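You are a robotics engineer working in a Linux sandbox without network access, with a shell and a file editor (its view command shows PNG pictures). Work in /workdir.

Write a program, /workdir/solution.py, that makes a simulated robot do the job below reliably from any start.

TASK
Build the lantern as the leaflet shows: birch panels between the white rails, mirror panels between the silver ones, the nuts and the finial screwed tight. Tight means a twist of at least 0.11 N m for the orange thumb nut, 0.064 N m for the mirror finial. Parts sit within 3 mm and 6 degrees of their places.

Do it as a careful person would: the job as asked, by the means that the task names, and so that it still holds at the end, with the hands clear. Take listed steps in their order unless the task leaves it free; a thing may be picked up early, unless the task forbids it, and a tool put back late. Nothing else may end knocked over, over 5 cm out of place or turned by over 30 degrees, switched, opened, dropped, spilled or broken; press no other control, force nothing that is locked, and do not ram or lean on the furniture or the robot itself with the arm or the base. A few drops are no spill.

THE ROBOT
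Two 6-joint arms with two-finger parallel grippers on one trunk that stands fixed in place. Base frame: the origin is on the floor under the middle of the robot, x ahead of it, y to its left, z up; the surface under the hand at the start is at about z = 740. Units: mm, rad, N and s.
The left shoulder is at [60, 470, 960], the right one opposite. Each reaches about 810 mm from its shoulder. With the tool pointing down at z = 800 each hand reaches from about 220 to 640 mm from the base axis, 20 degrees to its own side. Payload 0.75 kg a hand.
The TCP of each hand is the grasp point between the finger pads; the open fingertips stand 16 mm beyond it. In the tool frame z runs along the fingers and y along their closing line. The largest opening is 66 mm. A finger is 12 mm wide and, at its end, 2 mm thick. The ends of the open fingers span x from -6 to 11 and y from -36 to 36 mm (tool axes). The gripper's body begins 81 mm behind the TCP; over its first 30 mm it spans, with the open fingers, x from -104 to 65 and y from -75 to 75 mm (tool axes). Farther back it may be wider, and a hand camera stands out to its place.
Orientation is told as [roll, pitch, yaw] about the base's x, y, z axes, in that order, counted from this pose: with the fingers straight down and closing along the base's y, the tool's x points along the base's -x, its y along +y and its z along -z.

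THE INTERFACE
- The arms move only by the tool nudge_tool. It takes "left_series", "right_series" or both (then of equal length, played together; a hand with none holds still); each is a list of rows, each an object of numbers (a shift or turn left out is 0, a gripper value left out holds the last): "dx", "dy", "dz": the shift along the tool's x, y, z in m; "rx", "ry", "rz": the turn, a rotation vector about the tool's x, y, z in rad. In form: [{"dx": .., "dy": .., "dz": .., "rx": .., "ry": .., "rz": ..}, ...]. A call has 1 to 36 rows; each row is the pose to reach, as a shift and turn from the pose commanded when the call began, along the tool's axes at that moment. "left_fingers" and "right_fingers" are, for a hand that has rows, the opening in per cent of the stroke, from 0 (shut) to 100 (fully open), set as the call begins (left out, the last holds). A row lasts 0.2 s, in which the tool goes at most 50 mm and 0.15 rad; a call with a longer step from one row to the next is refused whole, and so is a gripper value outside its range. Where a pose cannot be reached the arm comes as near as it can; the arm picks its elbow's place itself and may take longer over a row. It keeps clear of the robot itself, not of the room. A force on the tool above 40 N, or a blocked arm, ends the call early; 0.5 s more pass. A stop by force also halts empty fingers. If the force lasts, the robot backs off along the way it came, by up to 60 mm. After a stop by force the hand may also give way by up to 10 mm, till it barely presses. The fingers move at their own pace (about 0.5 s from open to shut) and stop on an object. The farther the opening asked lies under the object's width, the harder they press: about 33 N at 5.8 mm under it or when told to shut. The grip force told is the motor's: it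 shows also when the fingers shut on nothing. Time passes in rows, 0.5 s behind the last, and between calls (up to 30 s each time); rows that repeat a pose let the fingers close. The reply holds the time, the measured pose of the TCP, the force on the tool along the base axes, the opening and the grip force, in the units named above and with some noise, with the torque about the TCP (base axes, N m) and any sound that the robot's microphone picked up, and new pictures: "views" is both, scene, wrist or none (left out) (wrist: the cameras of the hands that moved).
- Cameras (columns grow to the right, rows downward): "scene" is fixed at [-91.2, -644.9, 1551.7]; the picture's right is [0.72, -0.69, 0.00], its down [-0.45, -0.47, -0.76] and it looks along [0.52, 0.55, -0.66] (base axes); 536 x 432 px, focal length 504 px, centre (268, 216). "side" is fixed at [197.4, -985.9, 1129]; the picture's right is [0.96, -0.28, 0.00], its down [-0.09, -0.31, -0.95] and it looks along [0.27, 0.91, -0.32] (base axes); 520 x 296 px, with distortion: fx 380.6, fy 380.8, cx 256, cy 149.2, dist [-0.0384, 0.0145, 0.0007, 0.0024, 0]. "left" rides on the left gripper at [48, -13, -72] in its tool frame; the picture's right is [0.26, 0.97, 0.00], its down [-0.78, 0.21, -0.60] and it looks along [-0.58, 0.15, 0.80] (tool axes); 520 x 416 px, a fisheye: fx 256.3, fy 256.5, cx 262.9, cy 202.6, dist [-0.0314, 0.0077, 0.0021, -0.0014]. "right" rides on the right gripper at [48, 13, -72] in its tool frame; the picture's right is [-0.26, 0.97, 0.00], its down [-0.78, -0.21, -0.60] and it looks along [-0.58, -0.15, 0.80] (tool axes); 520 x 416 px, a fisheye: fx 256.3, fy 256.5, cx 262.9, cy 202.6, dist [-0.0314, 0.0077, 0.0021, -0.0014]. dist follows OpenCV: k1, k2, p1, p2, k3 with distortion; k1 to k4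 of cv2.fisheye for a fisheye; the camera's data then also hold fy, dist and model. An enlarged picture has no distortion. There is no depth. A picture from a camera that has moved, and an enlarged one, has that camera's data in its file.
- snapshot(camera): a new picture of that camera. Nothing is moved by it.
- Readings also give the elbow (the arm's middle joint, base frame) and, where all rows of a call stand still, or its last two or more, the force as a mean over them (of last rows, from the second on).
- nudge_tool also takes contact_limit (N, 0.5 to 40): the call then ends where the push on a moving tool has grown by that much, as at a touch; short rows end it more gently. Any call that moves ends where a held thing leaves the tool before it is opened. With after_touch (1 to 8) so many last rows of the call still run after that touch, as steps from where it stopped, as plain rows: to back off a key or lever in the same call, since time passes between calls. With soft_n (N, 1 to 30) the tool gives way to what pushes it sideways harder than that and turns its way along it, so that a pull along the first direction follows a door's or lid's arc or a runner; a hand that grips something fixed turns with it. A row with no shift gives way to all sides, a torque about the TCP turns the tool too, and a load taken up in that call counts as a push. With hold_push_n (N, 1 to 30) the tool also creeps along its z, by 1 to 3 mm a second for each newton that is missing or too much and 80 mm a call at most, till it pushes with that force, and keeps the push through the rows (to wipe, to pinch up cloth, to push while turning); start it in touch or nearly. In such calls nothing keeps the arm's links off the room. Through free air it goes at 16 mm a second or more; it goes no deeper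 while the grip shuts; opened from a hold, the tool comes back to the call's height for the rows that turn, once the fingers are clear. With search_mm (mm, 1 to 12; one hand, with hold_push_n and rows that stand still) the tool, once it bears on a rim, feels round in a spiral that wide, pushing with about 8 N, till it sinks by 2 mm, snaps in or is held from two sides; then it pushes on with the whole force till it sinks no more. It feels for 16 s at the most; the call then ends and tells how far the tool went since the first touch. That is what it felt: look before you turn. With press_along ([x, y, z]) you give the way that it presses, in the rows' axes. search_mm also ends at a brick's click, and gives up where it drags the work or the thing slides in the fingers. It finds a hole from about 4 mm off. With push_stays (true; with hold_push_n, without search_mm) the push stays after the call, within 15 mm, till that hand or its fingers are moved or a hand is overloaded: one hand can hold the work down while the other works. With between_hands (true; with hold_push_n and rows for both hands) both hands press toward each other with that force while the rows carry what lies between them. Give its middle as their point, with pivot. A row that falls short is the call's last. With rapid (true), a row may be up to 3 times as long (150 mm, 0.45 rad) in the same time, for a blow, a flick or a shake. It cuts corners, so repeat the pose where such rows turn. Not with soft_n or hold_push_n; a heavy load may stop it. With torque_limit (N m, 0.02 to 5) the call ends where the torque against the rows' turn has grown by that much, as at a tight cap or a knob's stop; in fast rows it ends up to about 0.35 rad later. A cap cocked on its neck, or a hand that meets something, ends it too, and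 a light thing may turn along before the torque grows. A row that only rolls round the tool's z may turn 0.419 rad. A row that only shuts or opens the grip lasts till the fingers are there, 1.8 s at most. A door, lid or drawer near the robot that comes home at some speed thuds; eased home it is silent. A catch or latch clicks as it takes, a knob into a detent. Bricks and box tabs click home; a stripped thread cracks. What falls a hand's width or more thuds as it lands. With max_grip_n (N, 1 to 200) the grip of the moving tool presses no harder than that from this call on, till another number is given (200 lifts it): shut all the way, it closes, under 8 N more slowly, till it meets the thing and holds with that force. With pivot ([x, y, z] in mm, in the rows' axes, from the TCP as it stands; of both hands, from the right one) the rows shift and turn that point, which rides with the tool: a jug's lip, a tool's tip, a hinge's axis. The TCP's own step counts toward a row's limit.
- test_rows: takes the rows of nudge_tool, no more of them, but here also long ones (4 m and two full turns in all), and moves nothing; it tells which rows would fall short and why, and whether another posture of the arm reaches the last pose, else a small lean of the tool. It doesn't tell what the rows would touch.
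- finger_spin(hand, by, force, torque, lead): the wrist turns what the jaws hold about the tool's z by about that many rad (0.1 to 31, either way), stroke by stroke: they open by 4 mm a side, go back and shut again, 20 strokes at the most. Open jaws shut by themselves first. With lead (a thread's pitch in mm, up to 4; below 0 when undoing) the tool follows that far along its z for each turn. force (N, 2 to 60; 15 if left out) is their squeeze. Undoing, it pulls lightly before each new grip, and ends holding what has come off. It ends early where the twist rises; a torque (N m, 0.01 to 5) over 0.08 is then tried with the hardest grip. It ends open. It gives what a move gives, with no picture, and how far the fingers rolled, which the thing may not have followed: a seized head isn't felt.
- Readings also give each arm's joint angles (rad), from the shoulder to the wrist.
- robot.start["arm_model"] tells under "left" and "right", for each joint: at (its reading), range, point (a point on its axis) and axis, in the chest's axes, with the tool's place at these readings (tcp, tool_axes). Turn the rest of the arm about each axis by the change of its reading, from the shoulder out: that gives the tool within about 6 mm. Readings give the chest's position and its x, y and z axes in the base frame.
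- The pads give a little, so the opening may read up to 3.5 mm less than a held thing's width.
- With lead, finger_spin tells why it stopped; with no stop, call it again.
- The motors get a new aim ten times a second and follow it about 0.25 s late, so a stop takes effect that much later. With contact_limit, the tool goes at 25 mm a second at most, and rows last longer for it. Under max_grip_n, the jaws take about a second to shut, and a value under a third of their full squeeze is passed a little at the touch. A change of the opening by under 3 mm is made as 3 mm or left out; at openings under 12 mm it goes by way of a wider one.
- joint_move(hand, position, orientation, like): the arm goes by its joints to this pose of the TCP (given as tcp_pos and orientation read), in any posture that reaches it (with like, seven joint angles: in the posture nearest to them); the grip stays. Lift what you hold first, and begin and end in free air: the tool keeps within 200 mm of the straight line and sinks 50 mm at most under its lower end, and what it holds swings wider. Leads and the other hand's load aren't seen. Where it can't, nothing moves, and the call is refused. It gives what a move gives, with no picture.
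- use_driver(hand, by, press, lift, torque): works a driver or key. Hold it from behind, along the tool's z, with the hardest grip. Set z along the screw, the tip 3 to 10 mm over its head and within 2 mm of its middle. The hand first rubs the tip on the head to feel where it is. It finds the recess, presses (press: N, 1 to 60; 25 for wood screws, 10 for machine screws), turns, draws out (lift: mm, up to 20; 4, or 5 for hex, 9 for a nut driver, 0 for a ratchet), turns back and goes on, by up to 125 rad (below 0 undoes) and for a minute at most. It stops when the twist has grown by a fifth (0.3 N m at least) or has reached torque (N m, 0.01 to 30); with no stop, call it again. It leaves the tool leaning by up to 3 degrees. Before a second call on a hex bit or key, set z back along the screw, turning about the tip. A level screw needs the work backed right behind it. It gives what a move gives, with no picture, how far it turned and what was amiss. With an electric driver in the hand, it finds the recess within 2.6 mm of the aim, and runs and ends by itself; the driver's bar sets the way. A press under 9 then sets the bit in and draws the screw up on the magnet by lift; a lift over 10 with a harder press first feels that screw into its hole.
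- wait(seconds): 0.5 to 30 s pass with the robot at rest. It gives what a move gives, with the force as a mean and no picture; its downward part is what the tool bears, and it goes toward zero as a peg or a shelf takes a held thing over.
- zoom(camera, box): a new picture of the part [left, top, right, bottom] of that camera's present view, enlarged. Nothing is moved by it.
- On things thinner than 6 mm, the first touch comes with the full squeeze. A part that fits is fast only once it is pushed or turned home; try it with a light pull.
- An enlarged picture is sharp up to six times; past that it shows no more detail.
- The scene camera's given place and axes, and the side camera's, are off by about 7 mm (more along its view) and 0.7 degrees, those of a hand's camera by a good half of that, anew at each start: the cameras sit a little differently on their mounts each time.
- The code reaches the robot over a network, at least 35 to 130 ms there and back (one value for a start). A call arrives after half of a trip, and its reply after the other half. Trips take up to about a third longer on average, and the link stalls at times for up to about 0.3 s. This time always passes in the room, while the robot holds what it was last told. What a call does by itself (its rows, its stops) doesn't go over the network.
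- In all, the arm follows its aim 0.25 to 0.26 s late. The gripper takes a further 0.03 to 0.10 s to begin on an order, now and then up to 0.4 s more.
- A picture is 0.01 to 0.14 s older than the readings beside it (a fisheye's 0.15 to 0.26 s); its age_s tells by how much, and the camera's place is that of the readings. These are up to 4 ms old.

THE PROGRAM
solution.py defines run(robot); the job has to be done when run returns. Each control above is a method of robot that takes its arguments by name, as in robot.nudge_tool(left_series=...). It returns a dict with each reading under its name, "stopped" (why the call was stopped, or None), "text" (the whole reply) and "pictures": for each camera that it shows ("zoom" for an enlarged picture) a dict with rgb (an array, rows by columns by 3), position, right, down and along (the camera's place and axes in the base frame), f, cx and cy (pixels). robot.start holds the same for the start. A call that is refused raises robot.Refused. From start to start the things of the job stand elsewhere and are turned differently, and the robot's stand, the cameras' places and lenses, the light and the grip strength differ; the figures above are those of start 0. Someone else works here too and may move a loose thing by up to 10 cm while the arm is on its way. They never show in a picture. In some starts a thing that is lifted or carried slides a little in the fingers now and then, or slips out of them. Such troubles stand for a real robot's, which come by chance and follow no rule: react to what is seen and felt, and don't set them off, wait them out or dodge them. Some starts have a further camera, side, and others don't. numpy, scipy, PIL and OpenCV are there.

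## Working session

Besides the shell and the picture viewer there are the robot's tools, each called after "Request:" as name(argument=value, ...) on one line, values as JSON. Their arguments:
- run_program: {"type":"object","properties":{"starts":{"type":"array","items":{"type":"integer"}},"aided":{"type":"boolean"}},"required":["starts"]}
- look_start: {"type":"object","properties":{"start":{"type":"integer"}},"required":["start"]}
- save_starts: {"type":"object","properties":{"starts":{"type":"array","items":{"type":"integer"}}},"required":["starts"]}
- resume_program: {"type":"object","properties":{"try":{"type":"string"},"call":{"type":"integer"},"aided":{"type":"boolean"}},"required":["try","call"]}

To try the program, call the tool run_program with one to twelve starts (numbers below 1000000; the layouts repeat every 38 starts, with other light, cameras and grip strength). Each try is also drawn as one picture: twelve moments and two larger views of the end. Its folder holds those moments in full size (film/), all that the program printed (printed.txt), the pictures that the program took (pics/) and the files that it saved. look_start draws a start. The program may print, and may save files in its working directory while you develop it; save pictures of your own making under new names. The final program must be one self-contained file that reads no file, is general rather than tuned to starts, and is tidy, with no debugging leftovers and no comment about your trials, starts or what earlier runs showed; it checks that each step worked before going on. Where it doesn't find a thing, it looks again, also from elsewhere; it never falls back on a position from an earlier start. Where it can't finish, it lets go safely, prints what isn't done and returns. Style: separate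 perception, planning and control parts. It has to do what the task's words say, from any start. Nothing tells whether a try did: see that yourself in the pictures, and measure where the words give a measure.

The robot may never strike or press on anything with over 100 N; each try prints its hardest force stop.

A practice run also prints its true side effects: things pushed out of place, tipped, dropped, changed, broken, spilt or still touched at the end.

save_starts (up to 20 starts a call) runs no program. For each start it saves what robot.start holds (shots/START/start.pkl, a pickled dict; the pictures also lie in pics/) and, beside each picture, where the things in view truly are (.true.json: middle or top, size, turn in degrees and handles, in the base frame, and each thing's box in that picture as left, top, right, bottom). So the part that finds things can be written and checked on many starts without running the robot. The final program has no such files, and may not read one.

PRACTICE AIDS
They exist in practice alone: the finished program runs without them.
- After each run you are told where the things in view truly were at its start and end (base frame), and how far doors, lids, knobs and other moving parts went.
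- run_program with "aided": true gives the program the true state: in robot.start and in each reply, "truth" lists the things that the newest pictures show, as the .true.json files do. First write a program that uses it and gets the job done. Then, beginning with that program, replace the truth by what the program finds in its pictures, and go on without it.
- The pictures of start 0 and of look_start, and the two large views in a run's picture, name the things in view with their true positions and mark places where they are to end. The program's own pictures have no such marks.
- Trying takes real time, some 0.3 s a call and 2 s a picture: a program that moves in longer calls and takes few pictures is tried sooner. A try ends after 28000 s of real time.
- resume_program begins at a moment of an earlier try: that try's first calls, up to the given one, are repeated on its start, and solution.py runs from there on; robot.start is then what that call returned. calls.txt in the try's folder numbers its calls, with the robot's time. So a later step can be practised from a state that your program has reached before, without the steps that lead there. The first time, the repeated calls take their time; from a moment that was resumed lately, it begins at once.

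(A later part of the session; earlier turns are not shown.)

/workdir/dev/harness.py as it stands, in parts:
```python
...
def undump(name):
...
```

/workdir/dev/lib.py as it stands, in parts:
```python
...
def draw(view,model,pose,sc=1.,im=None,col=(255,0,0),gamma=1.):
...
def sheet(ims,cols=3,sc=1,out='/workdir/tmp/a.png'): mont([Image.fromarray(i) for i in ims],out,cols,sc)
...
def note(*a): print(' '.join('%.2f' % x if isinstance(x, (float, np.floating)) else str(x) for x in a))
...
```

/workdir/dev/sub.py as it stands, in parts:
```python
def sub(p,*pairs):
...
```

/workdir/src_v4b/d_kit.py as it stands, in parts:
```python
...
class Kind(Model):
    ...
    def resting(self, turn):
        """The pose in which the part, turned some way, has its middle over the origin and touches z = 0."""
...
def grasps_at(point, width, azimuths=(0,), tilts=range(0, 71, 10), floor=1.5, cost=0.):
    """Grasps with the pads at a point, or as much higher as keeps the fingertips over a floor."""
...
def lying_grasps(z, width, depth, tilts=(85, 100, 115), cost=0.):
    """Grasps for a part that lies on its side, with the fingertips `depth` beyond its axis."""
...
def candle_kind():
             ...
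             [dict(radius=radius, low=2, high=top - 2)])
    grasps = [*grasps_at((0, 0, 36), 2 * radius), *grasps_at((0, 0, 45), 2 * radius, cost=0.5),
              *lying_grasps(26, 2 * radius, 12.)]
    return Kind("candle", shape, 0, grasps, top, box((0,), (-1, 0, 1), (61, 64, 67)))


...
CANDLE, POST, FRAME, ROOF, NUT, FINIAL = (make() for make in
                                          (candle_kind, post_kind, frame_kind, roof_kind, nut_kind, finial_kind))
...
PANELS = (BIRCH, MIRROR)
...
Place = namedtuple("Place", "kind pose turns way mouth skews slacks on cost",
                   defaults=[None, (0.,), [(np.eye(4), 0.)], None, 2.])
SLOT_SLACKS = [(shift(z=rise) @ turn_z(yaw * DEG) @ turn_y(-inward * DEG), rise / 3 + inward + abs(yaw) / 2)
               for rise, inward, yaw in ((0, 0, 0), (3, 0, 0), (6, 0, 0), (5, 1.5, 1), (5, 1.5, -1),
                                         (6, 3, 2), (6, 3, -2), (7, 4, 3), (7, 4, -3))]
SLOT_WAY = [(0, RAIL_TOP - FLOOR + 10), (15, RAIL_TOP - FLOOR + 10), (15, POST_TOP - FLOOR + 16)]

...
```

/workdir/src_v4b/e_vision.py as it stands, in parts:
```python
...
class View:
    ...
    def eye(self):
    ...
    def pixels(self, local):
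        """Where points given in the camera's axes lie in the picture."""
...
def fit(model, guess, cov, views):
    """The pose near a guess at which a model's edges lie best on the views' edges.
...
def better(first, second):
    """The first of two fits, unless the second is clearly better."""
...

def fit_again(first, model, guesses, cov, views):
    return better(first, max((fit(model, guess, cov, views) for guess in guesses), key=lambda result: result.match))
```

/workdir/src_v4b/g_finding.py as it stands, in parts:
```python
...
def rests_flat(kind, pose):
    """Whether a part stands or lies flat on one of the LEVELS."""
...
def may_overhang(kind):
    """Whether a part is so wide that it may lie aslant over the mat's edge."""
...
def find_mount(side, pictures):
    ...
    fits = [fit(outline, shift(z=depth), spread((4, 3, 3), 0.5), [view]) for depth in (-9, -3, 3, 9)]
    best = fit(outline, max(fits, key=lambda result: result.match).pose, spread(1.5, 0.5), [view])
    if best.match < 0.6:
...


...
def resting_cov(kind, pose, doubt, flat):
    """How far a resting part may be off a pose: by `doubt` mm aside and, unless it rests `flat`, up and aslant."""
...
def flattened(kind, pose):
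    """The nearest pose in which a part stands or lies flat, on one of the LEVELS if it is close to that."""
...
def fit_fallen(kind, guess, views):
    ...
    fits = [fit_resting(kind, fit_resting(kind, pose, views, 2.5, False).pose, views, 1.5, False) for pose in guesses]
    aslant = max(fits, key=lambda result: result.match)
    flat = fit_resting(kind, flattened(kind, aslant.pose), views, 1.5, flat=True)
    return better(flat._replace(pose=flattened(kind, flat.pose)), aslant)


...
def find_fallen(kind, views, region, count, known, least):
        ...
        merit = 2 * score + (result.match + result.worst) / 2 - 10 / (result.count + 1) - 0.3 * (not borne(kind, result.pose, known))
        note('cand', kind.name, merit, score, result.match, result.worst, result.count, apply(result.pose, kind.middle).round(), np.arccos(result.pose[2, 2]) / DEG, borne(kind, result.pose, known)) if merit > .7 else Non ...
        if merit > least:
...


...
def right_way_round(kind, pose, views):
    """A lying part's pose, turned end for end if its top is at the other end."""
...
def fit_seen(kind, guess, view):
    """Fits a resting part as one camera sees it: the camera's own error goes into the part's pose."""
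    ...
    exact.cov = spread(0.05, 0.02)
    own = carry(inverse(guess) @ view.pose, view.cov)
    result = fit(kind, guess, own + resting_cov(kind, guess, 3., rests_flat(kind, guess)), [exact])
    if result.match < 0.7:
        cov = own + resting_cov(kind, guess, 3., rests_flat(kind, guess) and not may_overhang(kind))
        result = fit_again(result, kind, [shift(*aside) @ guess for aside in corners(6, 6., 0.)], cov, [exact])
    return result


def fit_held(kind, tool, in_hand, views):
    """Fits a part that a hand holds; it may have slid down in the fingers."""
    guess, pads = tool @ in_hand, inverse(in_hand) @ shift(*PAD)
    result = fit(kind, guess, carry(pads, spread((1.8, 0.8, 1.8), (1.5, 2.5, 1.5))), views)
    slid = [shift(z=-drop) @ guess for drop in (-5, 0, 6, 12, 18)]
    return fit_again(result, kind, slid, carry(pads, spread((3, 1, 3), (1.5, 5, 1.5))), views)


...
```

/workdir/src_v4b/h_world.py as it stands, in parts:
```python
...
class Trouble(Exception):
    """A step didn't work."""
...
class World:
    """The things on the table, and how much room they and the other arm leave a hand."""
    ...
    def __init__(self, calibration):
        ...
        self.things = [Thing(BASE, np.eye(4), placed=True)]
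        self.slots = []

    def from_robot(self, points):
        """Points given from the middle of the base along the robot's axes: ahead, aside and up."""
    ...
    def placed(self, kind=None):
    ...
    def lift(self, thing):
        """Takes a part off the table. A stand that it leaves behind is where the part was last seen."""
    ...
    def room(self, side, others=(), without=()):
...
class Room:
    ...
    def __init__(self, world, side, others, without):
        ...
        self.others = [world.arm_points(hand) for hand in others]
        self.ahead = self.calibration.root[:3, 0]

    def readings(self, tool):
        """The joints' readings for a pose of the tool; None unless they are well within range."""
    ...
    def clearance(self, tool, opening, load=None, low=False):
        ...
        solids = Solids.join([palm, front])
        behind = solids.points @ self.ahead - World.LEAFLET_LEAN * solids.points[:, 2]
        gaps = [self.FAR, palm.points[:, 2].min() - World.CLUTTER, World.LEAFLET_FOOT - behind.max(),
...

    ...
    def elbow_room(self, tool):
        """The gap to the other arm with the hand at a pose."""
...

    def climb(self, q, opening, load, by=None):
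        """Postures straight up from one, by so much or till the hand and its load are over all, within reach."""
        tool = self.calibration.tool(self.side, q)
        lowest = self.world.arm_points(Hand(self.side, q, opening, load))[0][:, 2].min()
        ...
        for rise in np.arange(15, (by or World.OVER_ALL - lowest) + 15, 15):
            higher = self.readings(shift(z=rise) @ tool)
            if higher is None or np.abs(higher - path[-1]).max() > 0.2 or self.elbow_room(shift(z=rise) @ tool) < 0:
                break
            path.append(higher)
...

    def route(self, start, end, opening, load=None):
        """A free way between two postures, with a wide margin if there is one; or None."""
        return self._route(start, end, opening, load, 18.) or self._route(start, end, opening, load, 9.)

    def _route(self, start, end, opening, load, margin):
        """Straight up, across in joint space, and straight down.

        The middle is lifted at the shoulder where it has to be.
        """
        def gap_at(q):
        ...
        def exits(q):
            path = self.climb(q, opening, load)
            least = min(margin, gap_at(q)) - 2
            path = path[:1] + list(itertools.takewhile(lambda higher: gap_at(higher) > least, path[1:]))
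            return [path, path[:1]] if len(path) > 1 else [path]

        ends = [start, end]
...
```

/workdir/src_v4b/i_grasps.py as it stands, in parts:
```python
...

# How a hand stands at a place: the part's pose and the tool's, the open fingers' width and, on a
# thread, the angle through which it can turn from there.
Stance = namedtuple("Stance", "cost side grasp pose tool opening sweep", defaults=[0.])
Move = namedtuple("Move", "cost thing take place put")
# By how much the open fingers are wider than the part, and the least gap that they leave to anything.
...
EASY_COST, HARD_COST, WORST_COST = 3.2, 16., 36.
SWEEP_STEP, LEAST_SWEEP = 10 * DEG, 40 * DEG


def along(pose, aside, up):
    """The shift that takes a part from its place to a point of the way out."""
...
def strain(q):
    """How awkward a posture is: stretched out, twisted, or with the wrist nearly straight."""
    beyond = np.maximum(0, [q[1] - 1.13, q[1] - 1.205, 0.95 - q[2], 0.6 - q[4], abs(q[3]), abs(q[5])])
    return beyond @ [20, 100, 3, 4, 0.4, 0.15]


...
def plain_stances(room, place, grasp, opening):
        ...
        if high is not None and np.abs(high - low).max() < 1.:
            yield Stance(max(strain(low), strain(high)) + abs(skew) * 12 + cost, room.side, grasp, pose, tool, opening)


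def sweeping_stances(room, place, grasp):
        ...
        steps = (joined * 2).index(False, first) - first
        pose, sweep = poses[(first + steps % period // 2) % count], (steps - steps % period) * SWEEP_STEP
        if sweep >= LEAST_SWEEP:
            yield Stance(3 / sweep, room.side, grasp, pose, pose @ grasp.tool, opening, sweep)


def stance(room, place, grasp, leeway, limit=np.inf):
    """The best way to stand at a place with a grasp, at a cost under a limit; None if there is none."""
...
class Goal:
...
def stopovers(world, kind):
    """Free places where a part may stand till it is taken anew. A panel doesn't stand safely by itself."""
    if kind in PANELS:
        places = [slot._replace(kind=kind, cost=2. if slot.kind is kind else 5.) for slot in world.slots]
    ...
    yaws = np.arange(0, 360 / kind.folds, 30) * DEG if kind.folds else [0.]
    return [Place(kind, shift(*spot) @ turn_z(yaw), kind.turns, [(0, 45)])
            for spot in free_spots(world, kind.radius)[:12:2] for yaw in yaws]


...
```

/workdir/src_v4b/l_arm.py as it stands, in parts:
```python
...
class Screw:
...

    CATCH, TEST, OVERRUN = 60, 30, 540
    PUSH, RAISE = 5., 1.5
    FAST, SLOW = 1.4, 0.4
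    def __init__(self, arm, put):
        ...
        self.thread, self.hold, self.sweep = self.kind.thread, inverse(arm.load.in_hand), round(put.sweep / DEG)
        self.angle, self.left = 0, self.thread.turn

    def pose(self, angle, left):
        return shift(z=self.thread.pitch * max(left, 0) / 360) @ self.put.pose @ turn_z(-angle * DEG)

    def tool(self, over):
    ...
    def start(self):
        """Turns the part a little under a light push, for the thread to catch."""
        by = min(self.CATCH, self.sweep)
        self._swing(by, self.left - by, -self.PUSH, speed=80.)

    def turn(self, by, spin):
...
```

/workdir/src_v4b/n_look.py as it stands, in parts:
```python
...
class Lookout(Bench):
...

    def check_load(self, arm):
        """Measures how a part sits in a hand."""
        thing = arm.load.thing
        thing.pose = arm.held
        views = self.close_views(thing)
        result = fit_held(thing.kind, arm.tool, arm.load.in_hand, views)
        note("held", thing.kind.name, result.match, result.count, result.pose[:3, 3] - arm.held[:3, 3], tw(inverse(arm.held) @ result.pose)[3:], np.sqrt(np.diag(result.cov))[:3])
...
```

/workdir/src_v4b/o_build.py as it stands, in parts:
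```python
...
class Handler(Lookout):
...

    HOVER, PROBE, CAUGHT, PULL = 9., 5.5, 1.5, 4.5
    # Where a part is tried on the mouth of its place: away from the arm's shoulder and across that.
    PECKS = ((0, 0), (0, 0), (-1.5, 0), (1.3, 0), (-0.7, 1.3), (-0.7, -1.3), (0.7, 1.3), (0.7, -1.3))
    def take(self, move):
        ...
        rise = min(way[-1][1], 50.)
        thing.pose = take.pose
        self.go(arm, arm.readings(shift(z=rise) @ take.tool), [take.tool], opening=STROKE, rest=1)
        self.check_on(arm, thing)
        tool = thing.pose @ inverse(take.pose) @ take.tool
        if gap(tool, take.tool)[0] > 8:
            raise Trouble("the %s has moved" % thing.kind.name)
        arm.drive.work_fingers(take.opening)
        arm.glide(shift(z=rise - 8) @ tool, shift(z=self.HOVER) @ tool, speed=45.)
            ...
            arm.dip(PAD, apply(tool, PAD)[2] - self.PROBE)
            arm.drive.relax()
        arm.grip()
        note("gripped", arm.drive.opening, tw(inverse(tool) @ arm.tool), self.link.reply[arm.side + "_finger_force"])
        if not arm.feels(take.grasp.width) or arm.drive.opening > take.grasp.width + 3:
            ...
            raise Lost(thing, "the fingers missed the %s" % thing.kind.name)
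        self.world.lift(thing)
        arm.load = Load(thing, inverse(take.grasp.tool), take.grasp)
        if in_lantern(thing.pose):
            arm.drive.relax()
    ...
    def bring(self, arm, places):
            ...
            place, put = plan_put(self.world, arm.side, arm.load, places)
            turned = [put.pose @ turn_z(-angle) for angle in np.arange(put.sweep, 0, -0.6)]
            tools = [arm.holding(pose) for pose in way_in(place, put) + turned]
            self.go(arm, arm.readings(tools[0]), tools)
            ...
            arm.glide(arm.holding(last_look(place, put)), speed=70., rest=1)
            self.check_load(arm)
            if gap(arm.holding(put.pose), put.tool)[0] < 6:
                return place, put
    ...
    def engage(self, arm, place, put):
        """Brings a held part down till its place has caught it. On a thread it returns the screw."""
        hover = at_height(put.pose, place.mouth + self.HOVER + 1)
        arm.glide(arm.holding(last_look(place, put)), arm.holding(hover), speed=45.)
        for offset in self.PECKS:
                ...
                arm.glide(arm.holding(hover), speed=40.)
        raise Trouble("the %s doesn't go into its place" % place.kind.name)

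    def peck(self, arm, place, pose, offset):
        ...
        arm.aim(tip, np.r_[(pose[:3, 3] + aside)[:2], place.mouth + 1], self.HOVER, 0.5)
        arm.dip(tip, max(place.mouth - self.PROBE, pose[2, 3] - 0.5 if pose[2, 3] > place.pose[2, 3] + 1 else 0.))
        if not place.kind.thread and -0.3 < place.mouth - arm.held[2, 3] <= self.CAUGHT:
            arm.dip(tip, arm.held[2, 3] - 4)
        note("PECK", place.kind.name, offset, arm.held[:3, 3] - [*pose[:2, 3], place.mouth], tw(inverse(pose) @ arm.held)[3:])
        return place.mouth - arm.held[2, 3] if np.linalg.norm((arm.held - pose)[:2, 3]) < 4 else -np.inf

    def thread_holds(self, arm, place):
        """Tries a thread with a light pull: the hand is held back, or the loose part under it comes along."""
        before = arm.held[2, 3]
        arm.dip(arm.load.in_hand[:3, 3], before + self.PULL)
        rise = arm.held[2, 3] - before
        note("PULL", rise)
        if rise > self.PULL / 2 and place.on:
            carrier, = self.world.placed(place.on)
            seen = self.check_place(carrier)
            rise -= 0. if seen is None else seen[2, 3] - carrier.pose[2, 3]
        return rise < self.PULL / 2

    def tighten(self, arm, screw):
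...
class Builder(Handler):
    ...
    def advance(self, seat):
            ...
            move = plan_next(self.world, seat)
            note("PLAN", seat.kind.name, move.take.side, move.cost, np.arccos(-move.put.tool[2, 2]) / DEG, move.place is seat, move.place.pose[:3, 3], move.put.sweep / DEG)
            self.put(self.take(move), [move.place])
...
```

```bash
cd /workdir && cat > tmp/ed1.py <<'EOF'
exec(open('/workdir/dev/sub.py').read())
sub('src/d_kit.py',
('''    grasps = [*grasps_at((0, 0, 36), 2 * radius), *grasps_at((0, 0, 45), 2 * radius, cost=0.5),
              *lying_grasps(26, 2 * radius, 12.)]
''','''    grasps = [grasp for z, cost in ((28, 0.), (36, 0.3), (45, 2.5)) for grasp in grasps_at((0, 0, z), 2 * radius, cost=cost)]
    grasps += lying_grasps(26, 2 * radius, 12.)
'''),
('''SLOT_SLACKS = [(shift(z=rise) @ turn_z(yaw * DEG) @ turn_y(-inward * DEG), rise / 3 + inward + abs(yaw) / 2)
               for rise, inward, yaw in ((0, 0, 0), (3, 0, 0), (6, 0, 0), (5, 1.5, 1), (5, 1.5, -1),
                                         (6, 3, 2), (6, 3, -2), (7, 4, 3), (7, 4, -3))]
''','''SLOT_SLACKS = [(shift(z=rise) @ turn_z(yaw * DEG) @ turn_y(-inward * DEG), rise / 3 + inward + 1.5 * abs(yaw))
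               for rise, inward, yaw in ((0, 0, 0), (3, 0, 0), (6, 0, 0), (5, 1.5, 0), (6, 3, 0), (7, 4, 0),
                                         (7, 4, 1), (7, 4, -1), (7, 5, 0))]
'''))
sub('src/i_grasps.py',
('''# How a hand stands at a place: the part's pose and the tool's, the open fingers' width and, on a
# thread, the angle through which it can turn from there.
Stance = namedtuple("Stance", "cost side grasp pose tool opening sweep", defaults=[0.])
''','''# How a hand stands at a place: the part's pose and the tool's, and the open fingers' width. On a
# thread the hand can turn through a `sweep`, and stands by the angle `lead` into that.
Stance = namedtuple("Stance", "cost side grasp pose tool opening sweep lead", defaults=[0., 0.])
'''),
('''SWEEP_STEP, LEAST_SWEEP = 10 * DEG, 40 * DEG
''','''SWEEP_STEP, LEAST_STEPS, CATCH_STEPS = 10 * DEG, 4, 6
'''),
('''    beyond = np.maximum(0, [q[1] - 1.13, q[1] - 1.205, 0.95 - q[2], 0.6 - q[4], abs(q[3]), abs(q[5])])
    return beyond @ [20, 100, 3, 4, 0.4, 0.15]
''','''    beyond = np.maximum(0, [q[1] - 1.13, q[1] - 1.205, 0.95 - q[2], 0.68 - q[2], 0.6 - q[4], abs(q[3]), abs(q[5])])
    return beyond @ [20, 100, 3, 7, 4, 0.4, 0.15]
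'''),
('''            yield Stance(max(strain(low), strain(high)) + abs(skew) * 12 + cost, room.side, grasp, pose, tool, opening)
''','''            cost += max(strain(low), strain(high)) + 12 * abs(skew) + room.aversion(tool)
            yield Stance(cost, room.side, grasp, pose, tool, opening)
'''),
('''        pose, sweep = poses[(first + steps % period // 2) % count], (steps - steps % period) * SWEEP_STEP
        if sweep >= LEAST_SWEEP:
            yield Stance(3 / sweep, room.side, grasp, pose, pose @ grasp.tool, opening, sweep)
''','''        first, steps = first + steps % period // 2, steps - steps % period
        if steps >= LEAST_STEPS:
            cost, lead = min((strain(postures[(first + lead) % count]) + 0.3 * max(0, CATCH_STEPS - steps + lead), lead)
                             for lead in range(steps - LEAST_STEPS + 1))
            pose, sweep = poses[(first + lead) % count], steps * SWEEP_STEP
            yield Stance(cost + 3 / sweep, room.side, grasp, pose, pose @ grasp.tool, opening, sweep, lead * SWEEP_STEP)
'''),
('''    """Free places where a part may stand till it is taken anew. A panel doesn't stand safely by itself."""
''','''    """Free places where a part may stand till it is taken anew, gladly far from the table's front edge.

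    A panel doesn't stand safely by itself.
    """
'''),
('''    return [Place(kind, shift(*spot) @ turn_z(yaw), kind.turns, [(0, 45)])
            for spot in free_spots(world, kind.radius)[:12:2] for yaw in yaws]
''','''    places = [Place(kind, shift(*spot) @ turn_z(yaw), kind.turns, [(0, 45)],
                    cost=2 + max(0., World.MAT[0][0] + 70 - spot @ world.ahead) / 30)
              for spot in free_spots(world, kind.radius)[:16:2] for yaw in yaws]
    return sorted(places, key=lambda place: place.cost)
'''))
sub('src/h_world.py',
('''        self.slots = []

''','''        self.slots, self.failed_stances = [], []

    @property
    def ahead(self):
        return self.calibration.root[:3, 0]

'''),
('''        self.ahead = self.calibration.root[:3, 0]

    def readings''','''
    def aversion(self, tool):
        """The cost of a pose of the tool for being like those with which a part couldn't be taken."""
        gaps = [gap(stance.tool, tool) for stance in self.world.failed_stances if stance.side == self.side]
        return 6. * sum(distance < 12 and angle < 25 * DEG for distance, angle in gaps)

    def readings'''),
('solids.points @ self.ahead','solids.points @ self.world.ahead'),
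('''    def climb(self, q, opening, load, by=None):
        """Postures straight up from one, by so much or till the hand and its load are over all, within reach."""
''','''    def climb(self, q, opening, load, by=None, slant=(0, 0)):
        """Postures up from one, by so much or till the hand and its load are over all, within reach."""
'''),
('''            higher = self.readings(shift(z=rise) @ tool)
            if higher is None or np.abs(higher - path[-1]).max() > 0.2 or self.elbow_room(shift(z=rise) @ tool) < 0:
''','''            raised = shift(*rise * np.r_[slant, 1]) @ tool
            higher = self.readings(raised)
            if higher is None or np.abs(higher - path[-1]).max() > 0.2 or self.elbow_room(raised) < 0:
'''),
('''        """Straight up, across in joint space, and straight down.

        The middle is lifted at the shoulder where it has to be.
''','''        """Up, across in joint space, and down.

        Where they have to, the ends slant along the tool or away from the lantern, and the middle
        is lifted at the shoulder.
'''),
('''            path = self.climb(q, opening, load)
            least = min(margin, gap_at(q)) - 2
            path = path[:1] + list(itertools.takewhile(lambda higher: gap_at(higher) > least, path[1:]))
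            return [path, path[:1]] if len(path) > 1 else [path]
''','''            tool, least = self.calibration.tool(self.side, q), min(margin, gap_at(q)) - 2
            slants = [(0, 0)] + slanted * [-tool[:2, 2], 0.6 * tool[:2, 3] / np.hypot(*tool[:2, 3])]
            climbs = [self.climb(q, opening, load, slant=slant)[1:] for slant in slants]
            climbs = [list(itertools.takewhile(lambda higher: gap_at(higher) > least, climb)) for climb in climbs]
            return [[q] + climb for climb in climbs if climb] + [[q]]
'''),
('''        return self._route(start, end, opening, load, 18.) or self._route(start, end, opening, load, 9.)

    def _route(self, start, end, opening, load, margin):
''','''        routes = (self._route(start, end, opening, load, *terms) for terms in ((18., False), (9., False), (9., True)))
        return next(filter(None, routes), None)

    def _route(self, start, end, opening, load, margin, slanted):
'''),
('''        Where they have to, the ends slant along the tool or away from the lantern, and the middle
        is lifted at the shoulder.
''','''        The middle is lifted at the shoulder where it has to be. If `slanted`, the ends may also run
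        along the tool or away from the lantern.
'''))
sub('src/l_arm.py',
('''    CATCH, TEST, OVERRUN = 60, 30, 540
''','''    TEST, OVERRUN = 30, 540
'''),
('''        self.angle, self.left = 0, self.thread.turn

    def pose(self, angle, left):
        return shift(z=self.thread.pitch * max(left, 0) / 360) @ self.put.pose @ turn_z(-angle * DEG)
''','''        self.angle, self.left = round(put.lead / DEG), self.thread.turn

    def pose(self, angle, left):
        return shift(z=self.thread.pitch * max(left, 0) / 360) @ self.put.pose @ turn_z(self.put.lead - angle * DEG)
'''),
('''        by = min(self.CATCH, self.sweep)
        self._swing(by, self.left - by, -self.PUSH, speed=80.)
''','''        by = min(round(CATCH_STEPS * SWEEP_STEP / DEG), self.sweep - self.angle)
        self._swing(self.angle + by, self.left - by, -self.PUSH, speed=80.)
'''))
sub('src/g_finding.py',
('''    own = carry(inverse(guess) @ view.pose, view.cov)
    result = fit(kind, guess, own + resting_cov(kind, guess, 3., rests_flat(kind, guess)), [exact])
    if result.match < 0.7:
        cov = own + resting_cov(kind, guess, 3., rests_flat(kind, guess) and not may_overhang(kind))
        result = fit_again(result, kind, [shift(*aside) @ guess for aside in corners(6, 6., 0.)], cov, [exact])
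    return result


def fit_held(kind, tool, in_hand, views):
    """Fits a part that a hand holds; it may have slid down in the fingers."""
''','''
    def fit_near(pose, may_be_flat):
        cov = resting_cov(kind, pose, 3., may_be_flat and rests_flat(kind, pose))
        return fit(kind, pose, cov + carry(inverse(pose) @ view.pose, view.cov), [exact])

    result = fit_near(guess, True)
    if result.match < 0.7:
        guesses = [shift(*aside) @ guess for aside in corners(6, 6., 0.)] + look_alikes(kind, guess)
        result = better(result, best_fit(fit_near(pose, not may_overhang(kind)) for pose in guesses))
    return result._replace(pose=right_way_round(kind, result.pose, [view])) if kind is NUT else result


def look_alikes(kind, pose):
    """Other poses that a part may have at the same spot: from afar, a nut looks the same standing and lying."""
    if kind is not NUT:
        return []
    spot = shift(*apply(pose, (0, 0, kind.length / 2))[:2], apply(pose, kind.skin)[:, 2].min())
    turns = [np.eye(4)] + [turn_z(yaw * DEG) @ turn_y(np.pi / 2) for yaw in range(0, 180, 20)]
    return [flattened(kind, spot @ kind.resting(turn) @ shift(z=kind.middle[2] - kind.length / 2)) for turn in turns]


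def slid(reference, in_hand):
    """The pose in the hand nearest to a given one that a part can slide to between the pads from a reference."""
    pads = shift(*PAD)
    twist = to_twist(inverse(pads) @ in_hand @ inverse(reference) @ pads)
    return pads @ from_twist(twist * [1, 0, 1, 0, 1, 0]) @ inverse(pads) @ reference


def fit_held(kind, tool, in_hand, views):
    """Fits a part that a hand holds; it may have slid down in the fingers."""
'''),
('''    slid = [shift(z=-drop) @ guess for drop in (-5, 0, 6, 12, 18)]
    return fit_again(result, kind, slid, carry''','''    lower = [shift(z=-drop) @ guess for drop in (-5, 0, 6, 12, 18)]
    return fit_again(result, kind, lower, carry'''),
('''max(fits, key=lambda result: result.match).pose, spread(1.5, 0.5)''','''best_fit(fits).pose, spread(1.5, 0.5)'''),
('''    aslant = max(fits, key=lambda result: result.match)
''','''    aslant = best_fit(fits)
'''))
sub('src/e_vision.py',
('''def fit_again(first, model, guesses, cov, views):
    return better(first, max((fit(model, guess, cov, views) for guess in guesses), key=lambda result: result.match))
''','''def best_fit(fits):
    return max(fits, key=lambda result: result.match)


def fit_again(first, model, guesses, cov, views):
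    return better(first, best_fit(fit(model, guess, cov, views) for guess in guesses))
'''))
sub('src/n_look.py',
('''    def check_load(self, arm):
        """Measures how a part sits in a hand."""
''','''    def check_load(self, arm, reference):
        """Measures how a part sits in a hand, where it may have slid from a reference pose."""
'''),
('fit_held(thing.kind, arm.tool, arm.load.in_hand, views)','fit_held(thing.kind, arm.tool, slid(reference, arm.load.in_hand), views)'))
sub('src/o_build.py',
('''    HOVER, PROBE, CAUGHT, PULL = 9., 5.5, 1.5, 4.5
''','''    HOVER, PROBE, CAUGHT = 9., 5.5, 1.5
    PULLS, GIVE = (4.5, 2.5, 2.5), 2.5
'''),
('''        if gap(tool, take.tool)[0] > 8:
            raise Trouble("the %s has moved" % thing.kind.name)
''','''        if gap(tool, take.tool)[0] > 8 or gap(tool, take.tool)[1] > 25 * DEG:
            self.world.failed_stances.pop()
            raise Trouble("the %s has moved" % thing.kind.name)
'''),
('''        thing.pose = take.pose
''','''        thing.pose = take.pose
        self.world.failed_stances.append(take)
'''),
('''        self.world.lift(thing)
''','''        self.world.lift(thing)
        self.world.failed_stances.clear()
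'''),
('''            turned = [put.pose @ turn_z(-angle) for angle in np.arange(put.sweep, 0, -0.6)]
''','''            turned = [put.pose @ turn_z(put.lead - angle) for angle in np.linspace(0, put.sweep, int(put.sweep / 0.6) + 2)]
'''),
('''            self.check_load(arm)
            if gap(arm.holding(put.pose), put.tool)[0] < 6:''','''            self.check_load(arm, inverse(arm.load.grasp.tool))
            if gap(arm.holding(put.pose), put.tool)[0] < 6:'''),
('''        hover = at_height(put.pose, place.mouth + self.HOVER + 1)
''','''        hover, at_first = at_height(put.pose, place.mouth + self.HOVER + 1), arm.load.in_hand
'''),
('''            self.check_load(arm)
            if gap(arm.held, hover)[1] > 1 * DEG''','''            self.check_load(arm, at_first)
            if gap(arm.held, hover)[1] > 1 * DEG'''),
('''        raise Trouble("the %s doesn't go into its place" % place.kind.name)
''','''        arm.glide(*(arm.holding(pose) for pose in way_in(place, put)[-2::-1]), speed=45.)
        raise Trouble("the %s doesn't go into its place" % place.kind.name)
'''),
('''        arm.dip(tip, max(place.mouth - self.PROBE, pose[2, 3] - 0.5 if pose[2, 3] > place.pose[2, 3] + 1 else 0.))
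        if not place.kind.thread and -0.3 < place.mouth - arm.held[2, 3] <= self.CAUGHT:
''','''        arm.dip(tip, place.mouth - self.PROBE)
        bevel = 1.5 if place.kind in PANELS else 0.3
        if not place.kind.thread and -bevel < place.mouth - arm.held[2, 3] <= self.CAUGHT:
'''),
('np.linalg.norm((arm.held - pose)[:2, 3]) < 4 else','np.linalg.norm((arm.held - pose)[:2, 3]) < 6 else'),
('''        """Tries a thread with a light pull: the hand is held back, or the loose part under it comes along."""
        before = arm.held[2, 3]
        arm.dip(arm.load.in_hand[:3, 3], before + self.PULL)
        rise = arm.held[2, 3] - before
        note("PULL", rise)
        if rise > self.PULL / 2 and place.on:
            carrier, = self.world.placed(place.on)
            seen = self.check_place(carrier)
            rise -= 0. if seen is None else seen[2, 3] - carrier.pose[2, 3]
        return rise < self.PULL / 2
''','''        """Tries a thread with a growing pull: the hand is held back, or the loose part under it comes along."""
        before = arm.held[2, 3]
        for pull in self.PULLS:
            arm.dip(arm.load.in_hand[:3, 3], arm.held[2, 3] + pull)
            rise = arm.held[2, 3] - before
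            note("PULL", rise)
            if rise > self.GIVE:
                break
        if rise > self.GIVE and place.on:
            carrier, = self.world.placed(place.on)
            seen = self.check_place(carrier)
            rise -= 0. if seen is None else seen[2, 3] - carrier.pose[2, 3]
        return rise <= self.GIVE
'''),
('''            arm.drive.relax()
            self.check_load(arm)
        raise''','''            arm.drive.relax()
            self.check_load(arm, arm.load.in_hand)
        raise'''),
('move.put.sweep / DEG)','move.put.sweep / DEG, move.put.lead / DEG, apply(move.put.grasp.tool, PAD)[2])'))
sub('src/g_finding.py',("np.arccos(result.pose[2, 2]) / DEG, borne","np.arccos(min(1, result.pose[2, 2])) / DEG, borne"))
EOF
python3 tmp/ed1.py && cat >> dev/lib.py <<'EOF'
World.failed_stances=[]
EOF
cat > tmp/n2.py <<'EOF'
exec(open('/workdir/dev/lib.py').read())
E=undump('/workdir/tmp/nutseen.pkl'); ims=[]
for e in E[3:7]+E[9:12]+E[16:]:
    v=e['views'][0]; t=time.time(); r=fit_seen(NUT,e['guess'],v); sc=260/v.rgb.shape[1]
    print(e['call'],round(r.match,2),round(r.worst,2),r.count,r.pose[:3,3],r.pose[:3,2],round(time.time()-t,2))
    im=draw(v,NUT,r.pose,sc,gamma=.8); u=(v.pixels(apply(inverse(v.pose)@r.pose,(0,0,19.)))*sc).astype(int); cv2.circle(im,tuple(map(int,u)),4,(0,255,0),-1); ims.append(im)
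sheet(ims,5)
EOF
OMP_NUM_THREADS=1 python3 tmp/n2.py
```

```text
719 0.85 0.75 67 [-383.03  -81.94    0.42] [-0. -0.  1.] 0.3
744 0.85 0.77 68 [-350.22   27.29   -8.64] [-0.06  0.06  1.  ] 0.02
770 0.85 0.75 55 [-208.    -13.59   10.25] [-0.66  0.75  0.  ] 0.24
786 0.87 0.81 55 [-208.19  -13.28   10.3 ] [-0.66  0.75  0.  ] 0.27
699 0.76 0.7 68 [-327.99  -41.68   -0.11] [ 0. -0.  1.] 0.01
725 0.96 0.94 54 [-188.59 -127.13   10.54] [0.25 0.97 0.  ] 0.24
739 1.0 1.0 54 [-188.47 -127.5    10.68] [0.25 0.97 0.  ] 0.26
797 0.96 0.93 54 [-188.17 -127.31   10.7 ] [ 0.25  0.97 -0.  ] 0.23
811 0.91 0.8 68 [-264.59  -27.16   -0.14] [ 0. -0.  1.] 0.01
904 0.94 0.93 54 [-190.62 -126.98   10.52] [ 0.24  0.97 -0.  ] 0.28
918 0.96 0.94 54 [-189.92 -128.43   10.4 ] [0.24 0.97 0.  ] 0.3
932 0.94 0.93 54 [-189.58 -128.73   10.4 ] [ 0.24  0.97 -0.  ] 0.32
946 0.94 0.93 54 [-189.36 -128.82   10.47] [0.24 0.97 0.  ] 0.31
960 0.96 0.94 54 [-189.78 -129.01   10.39] [0.24 0.97 0.  ] 0.28
974 0.91 0.86 54 [-189.32 -128.76   10.4 ] [0.24 0.97 0.  ] 0.28
```

View /workdir/tmp/a.png

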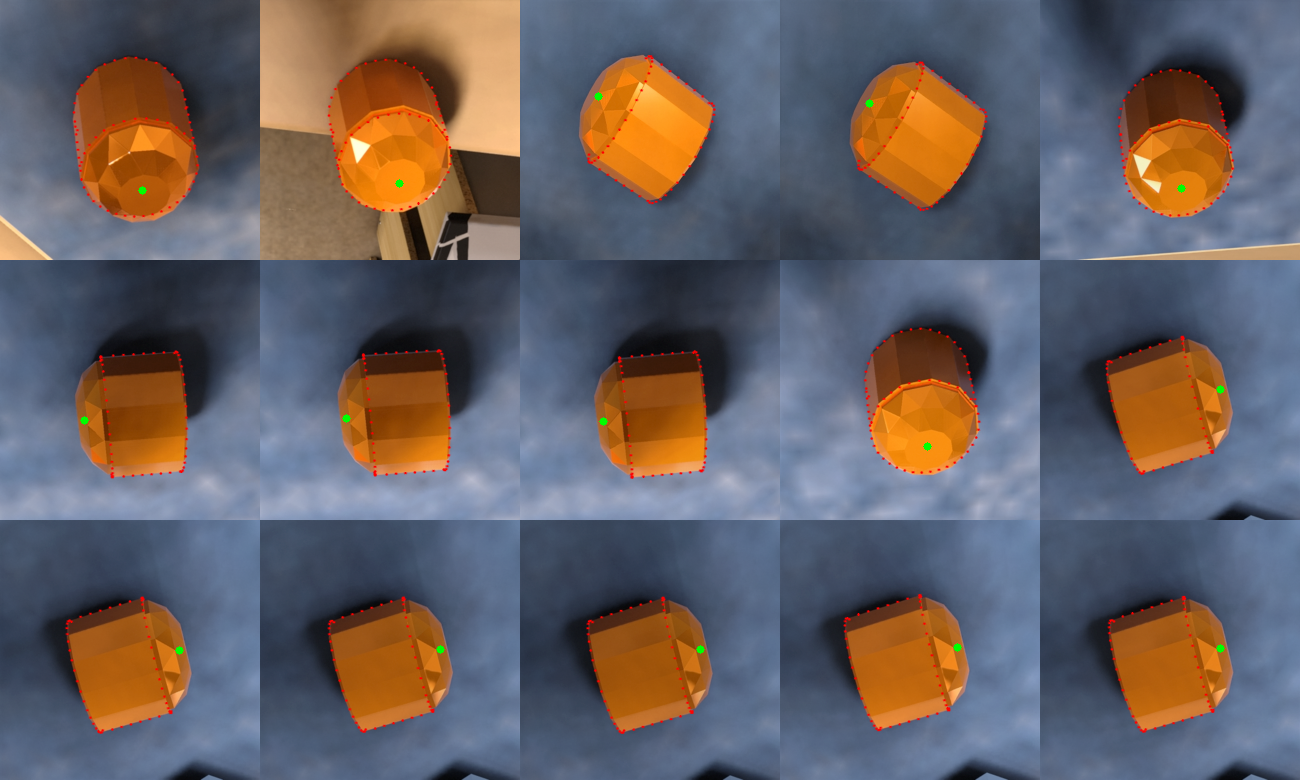

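```bash
cd /workdir && cat > tmp/p10.py <<'EOF'
exec(open('/workdir/tmp/p2.py').read().split("if __name__")[0])
def play2(W,seat,b=None):
    out=[];t0=time.time()
    for _ in range(5):
        try: m=plan_next(W,seat)
        except Trouble: out.append('FAIL'); break
        g=m.take.grasp
        out.append('%s g%d z%d t%d>%s[%.1f]%s'%(m.take.side[0],round(np.arccos(-g.tool[2,2])/DEG),apply(g.tool,PAD)[2],round(np.arccos(-m.take.tool[2,2])/DEG),name(W,m.place.pose),m.cost,' sw%d+%d'%(round(m.put.sweep/DEG),round(m.put.lead/DEG)) if m.put.sweep else ''))
        m.thing.pose=m.place.pose
        if m.place is seat: m.thing.placed=True; break
    return ' '.join(out)+' %.0fs |'%(time.time()-t0)
if __name__=='__main__' and len(sys.argv)>1 and sys.argv[1]=='nut':
    R=np.random.default_rng(0)
    for cp in ('020_start383/cp0767','020_start769/cp0723','020_start132/cp1174'):
        for k in range(7):
            b=undump('/workdir/runs/%s.pkl'%cp); W=b.world; seat_=b.located(b.todo[0])
            L=W.loose(NUT)
            for t in L[1:]: W.things.remove(t)
            t=L[0]
            while True:
                p=W.from_robot((R.uniform(-140,140),R.uniform(-300,200),0)); yaw=R.uniform(0,6.28)
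                pose=shift(*p)@NUT.resting(turn_z(yaw)@turn_y(np.pi/2))
                if W.solids([t]).distance(apply(pose,NUT.skin)).min()>3: break
            t.pose=pose
            print(cp[4:12],name(W,pose),int(heading(inverse(W.calibration.root)[:3,:3]@pose[:3,2])/DEG),play2(W,seat_),flush=True)
if __name__=='__main__' and len(sys.argv)>1 and sys.argv[1]=='first':
    for run in sorted(glob.glob('/workdir/runs/020_*')+glob.glob('/workdir/runs/019_start1*')):
        cps=[l.split()[0] for l in open(run+'/log.txt') if 'CHECKPOINT candle' in l]
        if not cps: continue
        b=undump(run+'/cp%04d.pkl'%int(cps[0])); W=b.world
        print(run[-12:],inverse(W.calibration.root)[:2,3].round(),play2(W,b.todo[0]),flush=True)
        cps=[l.split()[0] for l in open(run+'/log.txt') if 'CHECKPOINT nut' in l]
        if not cps: continue
        b=undump(run+'/cp%04d.pkl'%int(cps[0])); W=b.world
        print('    ',*[play2(W,s) for s in b.todo if s.kind is NUT],flush=True)
EOF
export OMP_NUM_THREADS=1; (timeout 560 python3 tmp/p10.py nut > tmp/o1.txt 2>&1 & timeout 560 python3 tmp/p10.py first > tmp/o2.txt 2>&1; wait); cat tmp/o1.txt tmp/o2.txt
```

```text
start383 (-144,101 lying) 28 l g60 z8 t30>180[6.5] sw90+10 2s |
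start383 (116,98 lying) 60 l g60 z8 t30>180[7.2] sw100+10 3s |
start383 (91,-276 lying) -37 r g70 z8 t20>180[14.5] sw50+10 8s |
start383 (-88,141 lying) -105 l g85 z7 t5>(-137,-149 lying)[15.0] l g40 z8 t50>180[6.3] sw100+20 14s |
start383 (-59,-98 lying) 69 r g115 z7 t25>(-95,-179 lying)[13.6] l g40 z8 t50>180[5.9] sw100+20 13s |
start383 (-109,44 lying) -67 FAIL 13s |
start383 (130,52 lying) -66 FAIL 10s |
start769 (-12,138 lying) 36 l g40 z8 t50>0[7.4] sw60+10 4s |
start769 (-126,119 lying) -16 l g100 z7 t10>(-107,-129 lying)[15.5] r g40 z8 t50>0[7.2] sw60+10 12s |
start769 (-74,128 lying) 81 l g40 z8 t50>0[7.2] sw60+10 4s |
start769 (-38,-217 lying) -137 FAIL 12s |
start769 (-26,-210 lying) 92 r g70 z8 t20>0[10.4] sw60+0 7s |
start769 (-74,173 lying) -168 l g50 z8 t40>0[9.6] sw50+10 6s |
start769 (-118,8 lying) 33 r g115 z7 t25>(-113,-134 lying)[16.8] r g40 z8 t50>0[7.0] sw60+10 14s |
start132 (-11,186 lying) -121 l g85 z7 t5>(-129,2 lying)[18.5] l g40 z8 t50>60[7.9] sw50+10 8s |
start132 (116,-65 lying) -28 FAIL 8s |
start132 (112,-236 lying) -38 r g115 z7 t25>(-137,-149 lying)[18.8] l g40 z8 t50>60[8.4] sw50+10 10s |
start132 (-108,182 lying) 19 l g50 z8 t40>(-34,140)[8.9] l g30 z8 t30>60[3.3] sw100+40 2s |
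start132 (98,-66 lying) 142 FAIL 8s |
start132 (93,157 lying) 154 l g50 z8 t40>(-69,105)[9.5] l g30 z8 t30>60[3.4] sw100+40 3s |
start132 (-130,76 lying) -79 FAIL 7s |
Traceback (most recent call last):
  File "/workdir/tmp/p10.py", line 31, in <module>
    print(run[-12:],inverse(W.calibration.root)[:2,3].round(),play2(W,b.todo[0]),flush=True)
                                                              ~~~~~^^^^^^^^^^^^^
  File "/workdir/tmp/p10.py", line 5, in play2
    try: m=plan_next(W,seat)
           ~~~~~~~~~^^^^^^^^
  File "/workdir/tmp/all.py", line 1781, in plan_next
    best = best_leg(rooms, starts, goals, TO_TAKE, WORST_COST)
  File "/workdir/tmp/all.py", line 1764, in best_leg
    best = plan_move(rooms, starts, goal, leeway, best.cost - 0.3 if best else limit) or best
           ~~~~~~~~~^^^^^^^^^^^^^^^^^^^^^^^^^^^^^^^^^^^^^^^^^^^^^^^^^^^^^^^^^^^^^^^^^
  File "/workdir/tmp/all.py", line 1685, in plan_move
    put = goal.stance(room, index, limit - spent)
  File "/workdir/tmp/all.py", line 1675, in stance
    put = stance(room, self.place, self.place.kind.grasps[index], TO_LEAVE, limit)
  File "/workdir/tmp/all.py", line 1651, in stance
    for option in sorted(options, key=lambda option: option.cost):
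                  ~~~~~~^^^^^^^^^^^^^^^^^^^^^^^^^^^^^^^^^^^^^^^^^
  File "/workdir/tmp/all.py", line 1611, in plain_stances
    for turn, skew, (slack, cost) in itertools.product(place.turns, place.skews, place.slacks):
                    ^^^^^^^^^^^^^
TypeError: cannot unpack non-iterable float object
```

```bash
cd /workdir && cat > tmp/p11.py <<'EOF'
exec(open('/workdir/tmp/p10.py').read().split("if __name__=='__main__' and len(sys.argv)>1 and")[0])
LAY=json.load(open('/workdir/tmp/layouts.json'))
def world_for(k):
    o,T=LAY[str(k)]
    b=undump('/workdir/runs/020_start128/cp0000.pkl'); W=b.world
    W.calibration=Calibration(shift(440.7+o[0],-14.3+o[1],750)@turn_z(60*DEG)); root=W.calibration.root
    KN={'battery candle':CANDLE,'silver post':POST,'birch panel':BIRCH,'mirror panel':MIRROR,'top frame':FRAME,'lantern roof':ROOF,'orange thumb nut':NUT}
    for n,L in T.items():
        for x,y,yaw in L:
            kind=KN[n]; pose=root@shift(x,y,750)@turn_z((0 if kind in PANELS else yaw)*DEG)
            W.things.append(Thing(kind,pose))
            if kind in STANDS: W.things.append(Thing(STANDS[kind],pose))
    return W,o
if __name__=='__main__' and len(sys.argv)>1 and sys.argv[1]=='candle':
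    for k in range(20):
        W,o=world_for(k); print(k,o,name(W,W.loose(CANDLE)[0].pose),play2(W,leaflet([0,2,4])[0][0]),flush=True)
if __name__=='__main__' and len(sys.argv)>1 and sys.argv[1]=='nuts':
    for run in sorted(glob.glob('/workdir/runs/020_*')):
        cps=[l.split()[0] for l in open(run+'/log.txt') if 'CHECKPOINT nut' in l]
        if not cps: continue
        b=undump(run+'/cp%04d.pkl'%int(cps[0])); W=b.world
        print(run[-3:],inverse(W.calibration.root)[:2,3].round(),*[play2(W,s) for s in b.todo if s.kind is NUT],flush=True)
    for o in [(100,0),(100,50),(100,-50),(50,0)]:
        W=fresh(o); print(o,*[play(W,s) for s in W.slots],flush=True)
EOF
export OMP_NUM_THREADS=1; (timeout 560 python3 tmp/p11.py candle > tmp/o1.txt 2>&1 & timeout 560 python3 tmp/p11.py nuts > tmp/o2.txt 2>&1; wait); cat tmp/o1.txt tmp/o2.txt; python3 tmp/p8.py
```

```text
0 [0, 0] (-141,-36) r g10 z28 t10>0[1.2] 0s |
1 [0, -50] (133,25) r g30 z45 t30>0[5.6] 5s |
2 [50, 0] (-34,-148) r g20 z45 t20>0[3.5] 0s |
3 [0, 150] (-150,-74) l g10 z28 t10>0[0.5] 0s |
4 [0, 100] (116,-62) r g40 z28 t40>(-93,-127)[4.9] l g10 z28 t10>0[0.5] 3s |
5 [100, 50] (-129,-185) r g10 z28 t10>(-93,-93)[8.9] l g20 z45 t20>0[6.3] 1s |
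6 [50, 0] (-141,-37) r g20 z45 t20>0[3.5] 0s |
7 [0, 100] (-157,-5) l g10 z28 t10>0[0.5] 0s |
8 [0, -50] (-154,-37) r g10 z28 t10>0[0.6] 0s |
9 [-50, 50] (-54,-173) r g10 z36 t10>0[1.7] 1s |
10 [50, 0] (-153,56) r g20 z45 t20>0[3.4] 0s |
11 [50, 100] (-162,-27) l g10 z28 t10>0[0.5] 0s |
12 [0, 0] (-43,-195) r g10 z28 t10>0[1.2] 0s |
13 [50, 0] (-159,-77) r g20 z45 t20>0[3.6] 0s |
14 [50, -50] (-60,-201) r g10 z28 t10>0[1.0] 0s |
15 [50, 50] (-61,-135) r g10 z28 t10>(-128,-23)[5.1] l g10 z28 t10>0[1.3] 2s |
16 [50, 0] (-129,-95) r g20 z45 t20>0[3.6] 0s |
17 [0, 50] (128,-50) r g40 z28 t40>(-93,82)[4.8] l g10 z28 t10>0[0.5] 3s |
18 [100, 0] (-154,-172) r g20 z45 t20>0[7.3] 1s |
19 [50, 100] (-52,-205) r g10 z28 t10>(-128,-93)[4.3] l g10 z28 t10>0[0.5] 2s |
115 [448. -70.] r g10 z7 t10>0[2.0] sw180+90 1s | r g20 z7 t20>120[2.6] sw120+60 1s | r g20 z7 t20>240[1.6] sw300+150 1s |
119 [540.  29.] r g45 z8 t45>300[6.3] sw60+10 0s | r g10 z7 t10>(-139,-69)[6.8] l g20 z7 t20>60[2.4] sw120+50 2s | r g30 z8 t30>180[3.0] sw110+50 0s |
122 [440. -71.] r g10 z7 t10>0[1.9] sw200+100 0s | r g20 z7 t20>120[2.3] sw140+70 0s | r g10 z7 t10>240[1.7] sw300+150 0s |
128 [494. -63.] r g20 z7 t20>0[2.6] sw110+50 0s | r g35 z8 t35>120[3.2] sw110+50 0s | r g10 z7 t10>240[1.6] sw310+160 0s |
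132 [544. -14.] r g40 z8 t40>0[4.9] sw70+20 0s | r g45 z8 t45>120[6.3] sw60+20 1s | r g20 z7 t20>240[2.5] sw130+70 0s |
383 [437. 134.] l g20 z7 t20>300[1.7] sw190+90 0s | l g30 z8 t30>60[3.3] sw300+110 1s | r g35 z8 t35>180[3.6] sw100+40 1s |
769 [390.  36.] r g20 z7 t20>0[2.6] sw120+60 0s | r g40 z8 t40>120[4.1] sw100+30 1s | r g10 z7 t10>240[1.6] sw300+150 1s |
(100, 0) l60>0[18.1] 1s | l40>240[11.0] r40>120[5.6] 33s | l40>240[4.7] 1s | l40>60[4.3] 1s | l30>180[8.6] r30>300[4.0] 5s | l40>180[5.0] 1s |
(100, 50) l55>0[9.5] 1s | l20>120[2.8] 0s | l30>240[2.6] 0s | l30>60[3.1] 1s | l20>180[9.4] r40>300[6.0] 8s | l30>180[3.2] 1s |
(100, -50) l55>240[18.4] r50>0[10.0] 47s | l55>240[11.9] r30>120[3.5] 34s | l55>240[7.6] 2s | l45>60[5.8] 1s | l50>180[9.9] r20>300[3.1] 5s | l50>180[7.6] 3s |
(50, 0) l50>0[6.2] 1s | l20>120[4.2] 1s | l40>240[3.1] 1s | l30>60[2.2] 0s | l20>180[4.9] r20>300[2.8] 7s | l20>180[2.1] 0s |
True 12.109227493720844
start [ 0.53  1.13  0.45  0.96  1.03 -1.29] tool [ 31.97 -37.1  178.94] [0.5]
end [ 0.54  0.99  0.56  0.95  1.03 -1.26] tool [ 25.06 -24.63 230.24] [9.0, 22.1]
route False 1.2760117053985596
[102.66  22.06   0.  ] 0.47771746687865124 29.99999999999999
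start [ 0.73  0.82  0.78 -0.01  1.22  0.06] tool [ 50.39  48.67 172.79] [29.6]
end [ 0.52  0.96  0.9   0.46  0.95 -0.99] tool [105.78  25.16  72.02] [9.4, 7.8, 5.0, 2.2, 0.9, 11.8, 24.8, 30.0]
route True 2.9935951232910156
```

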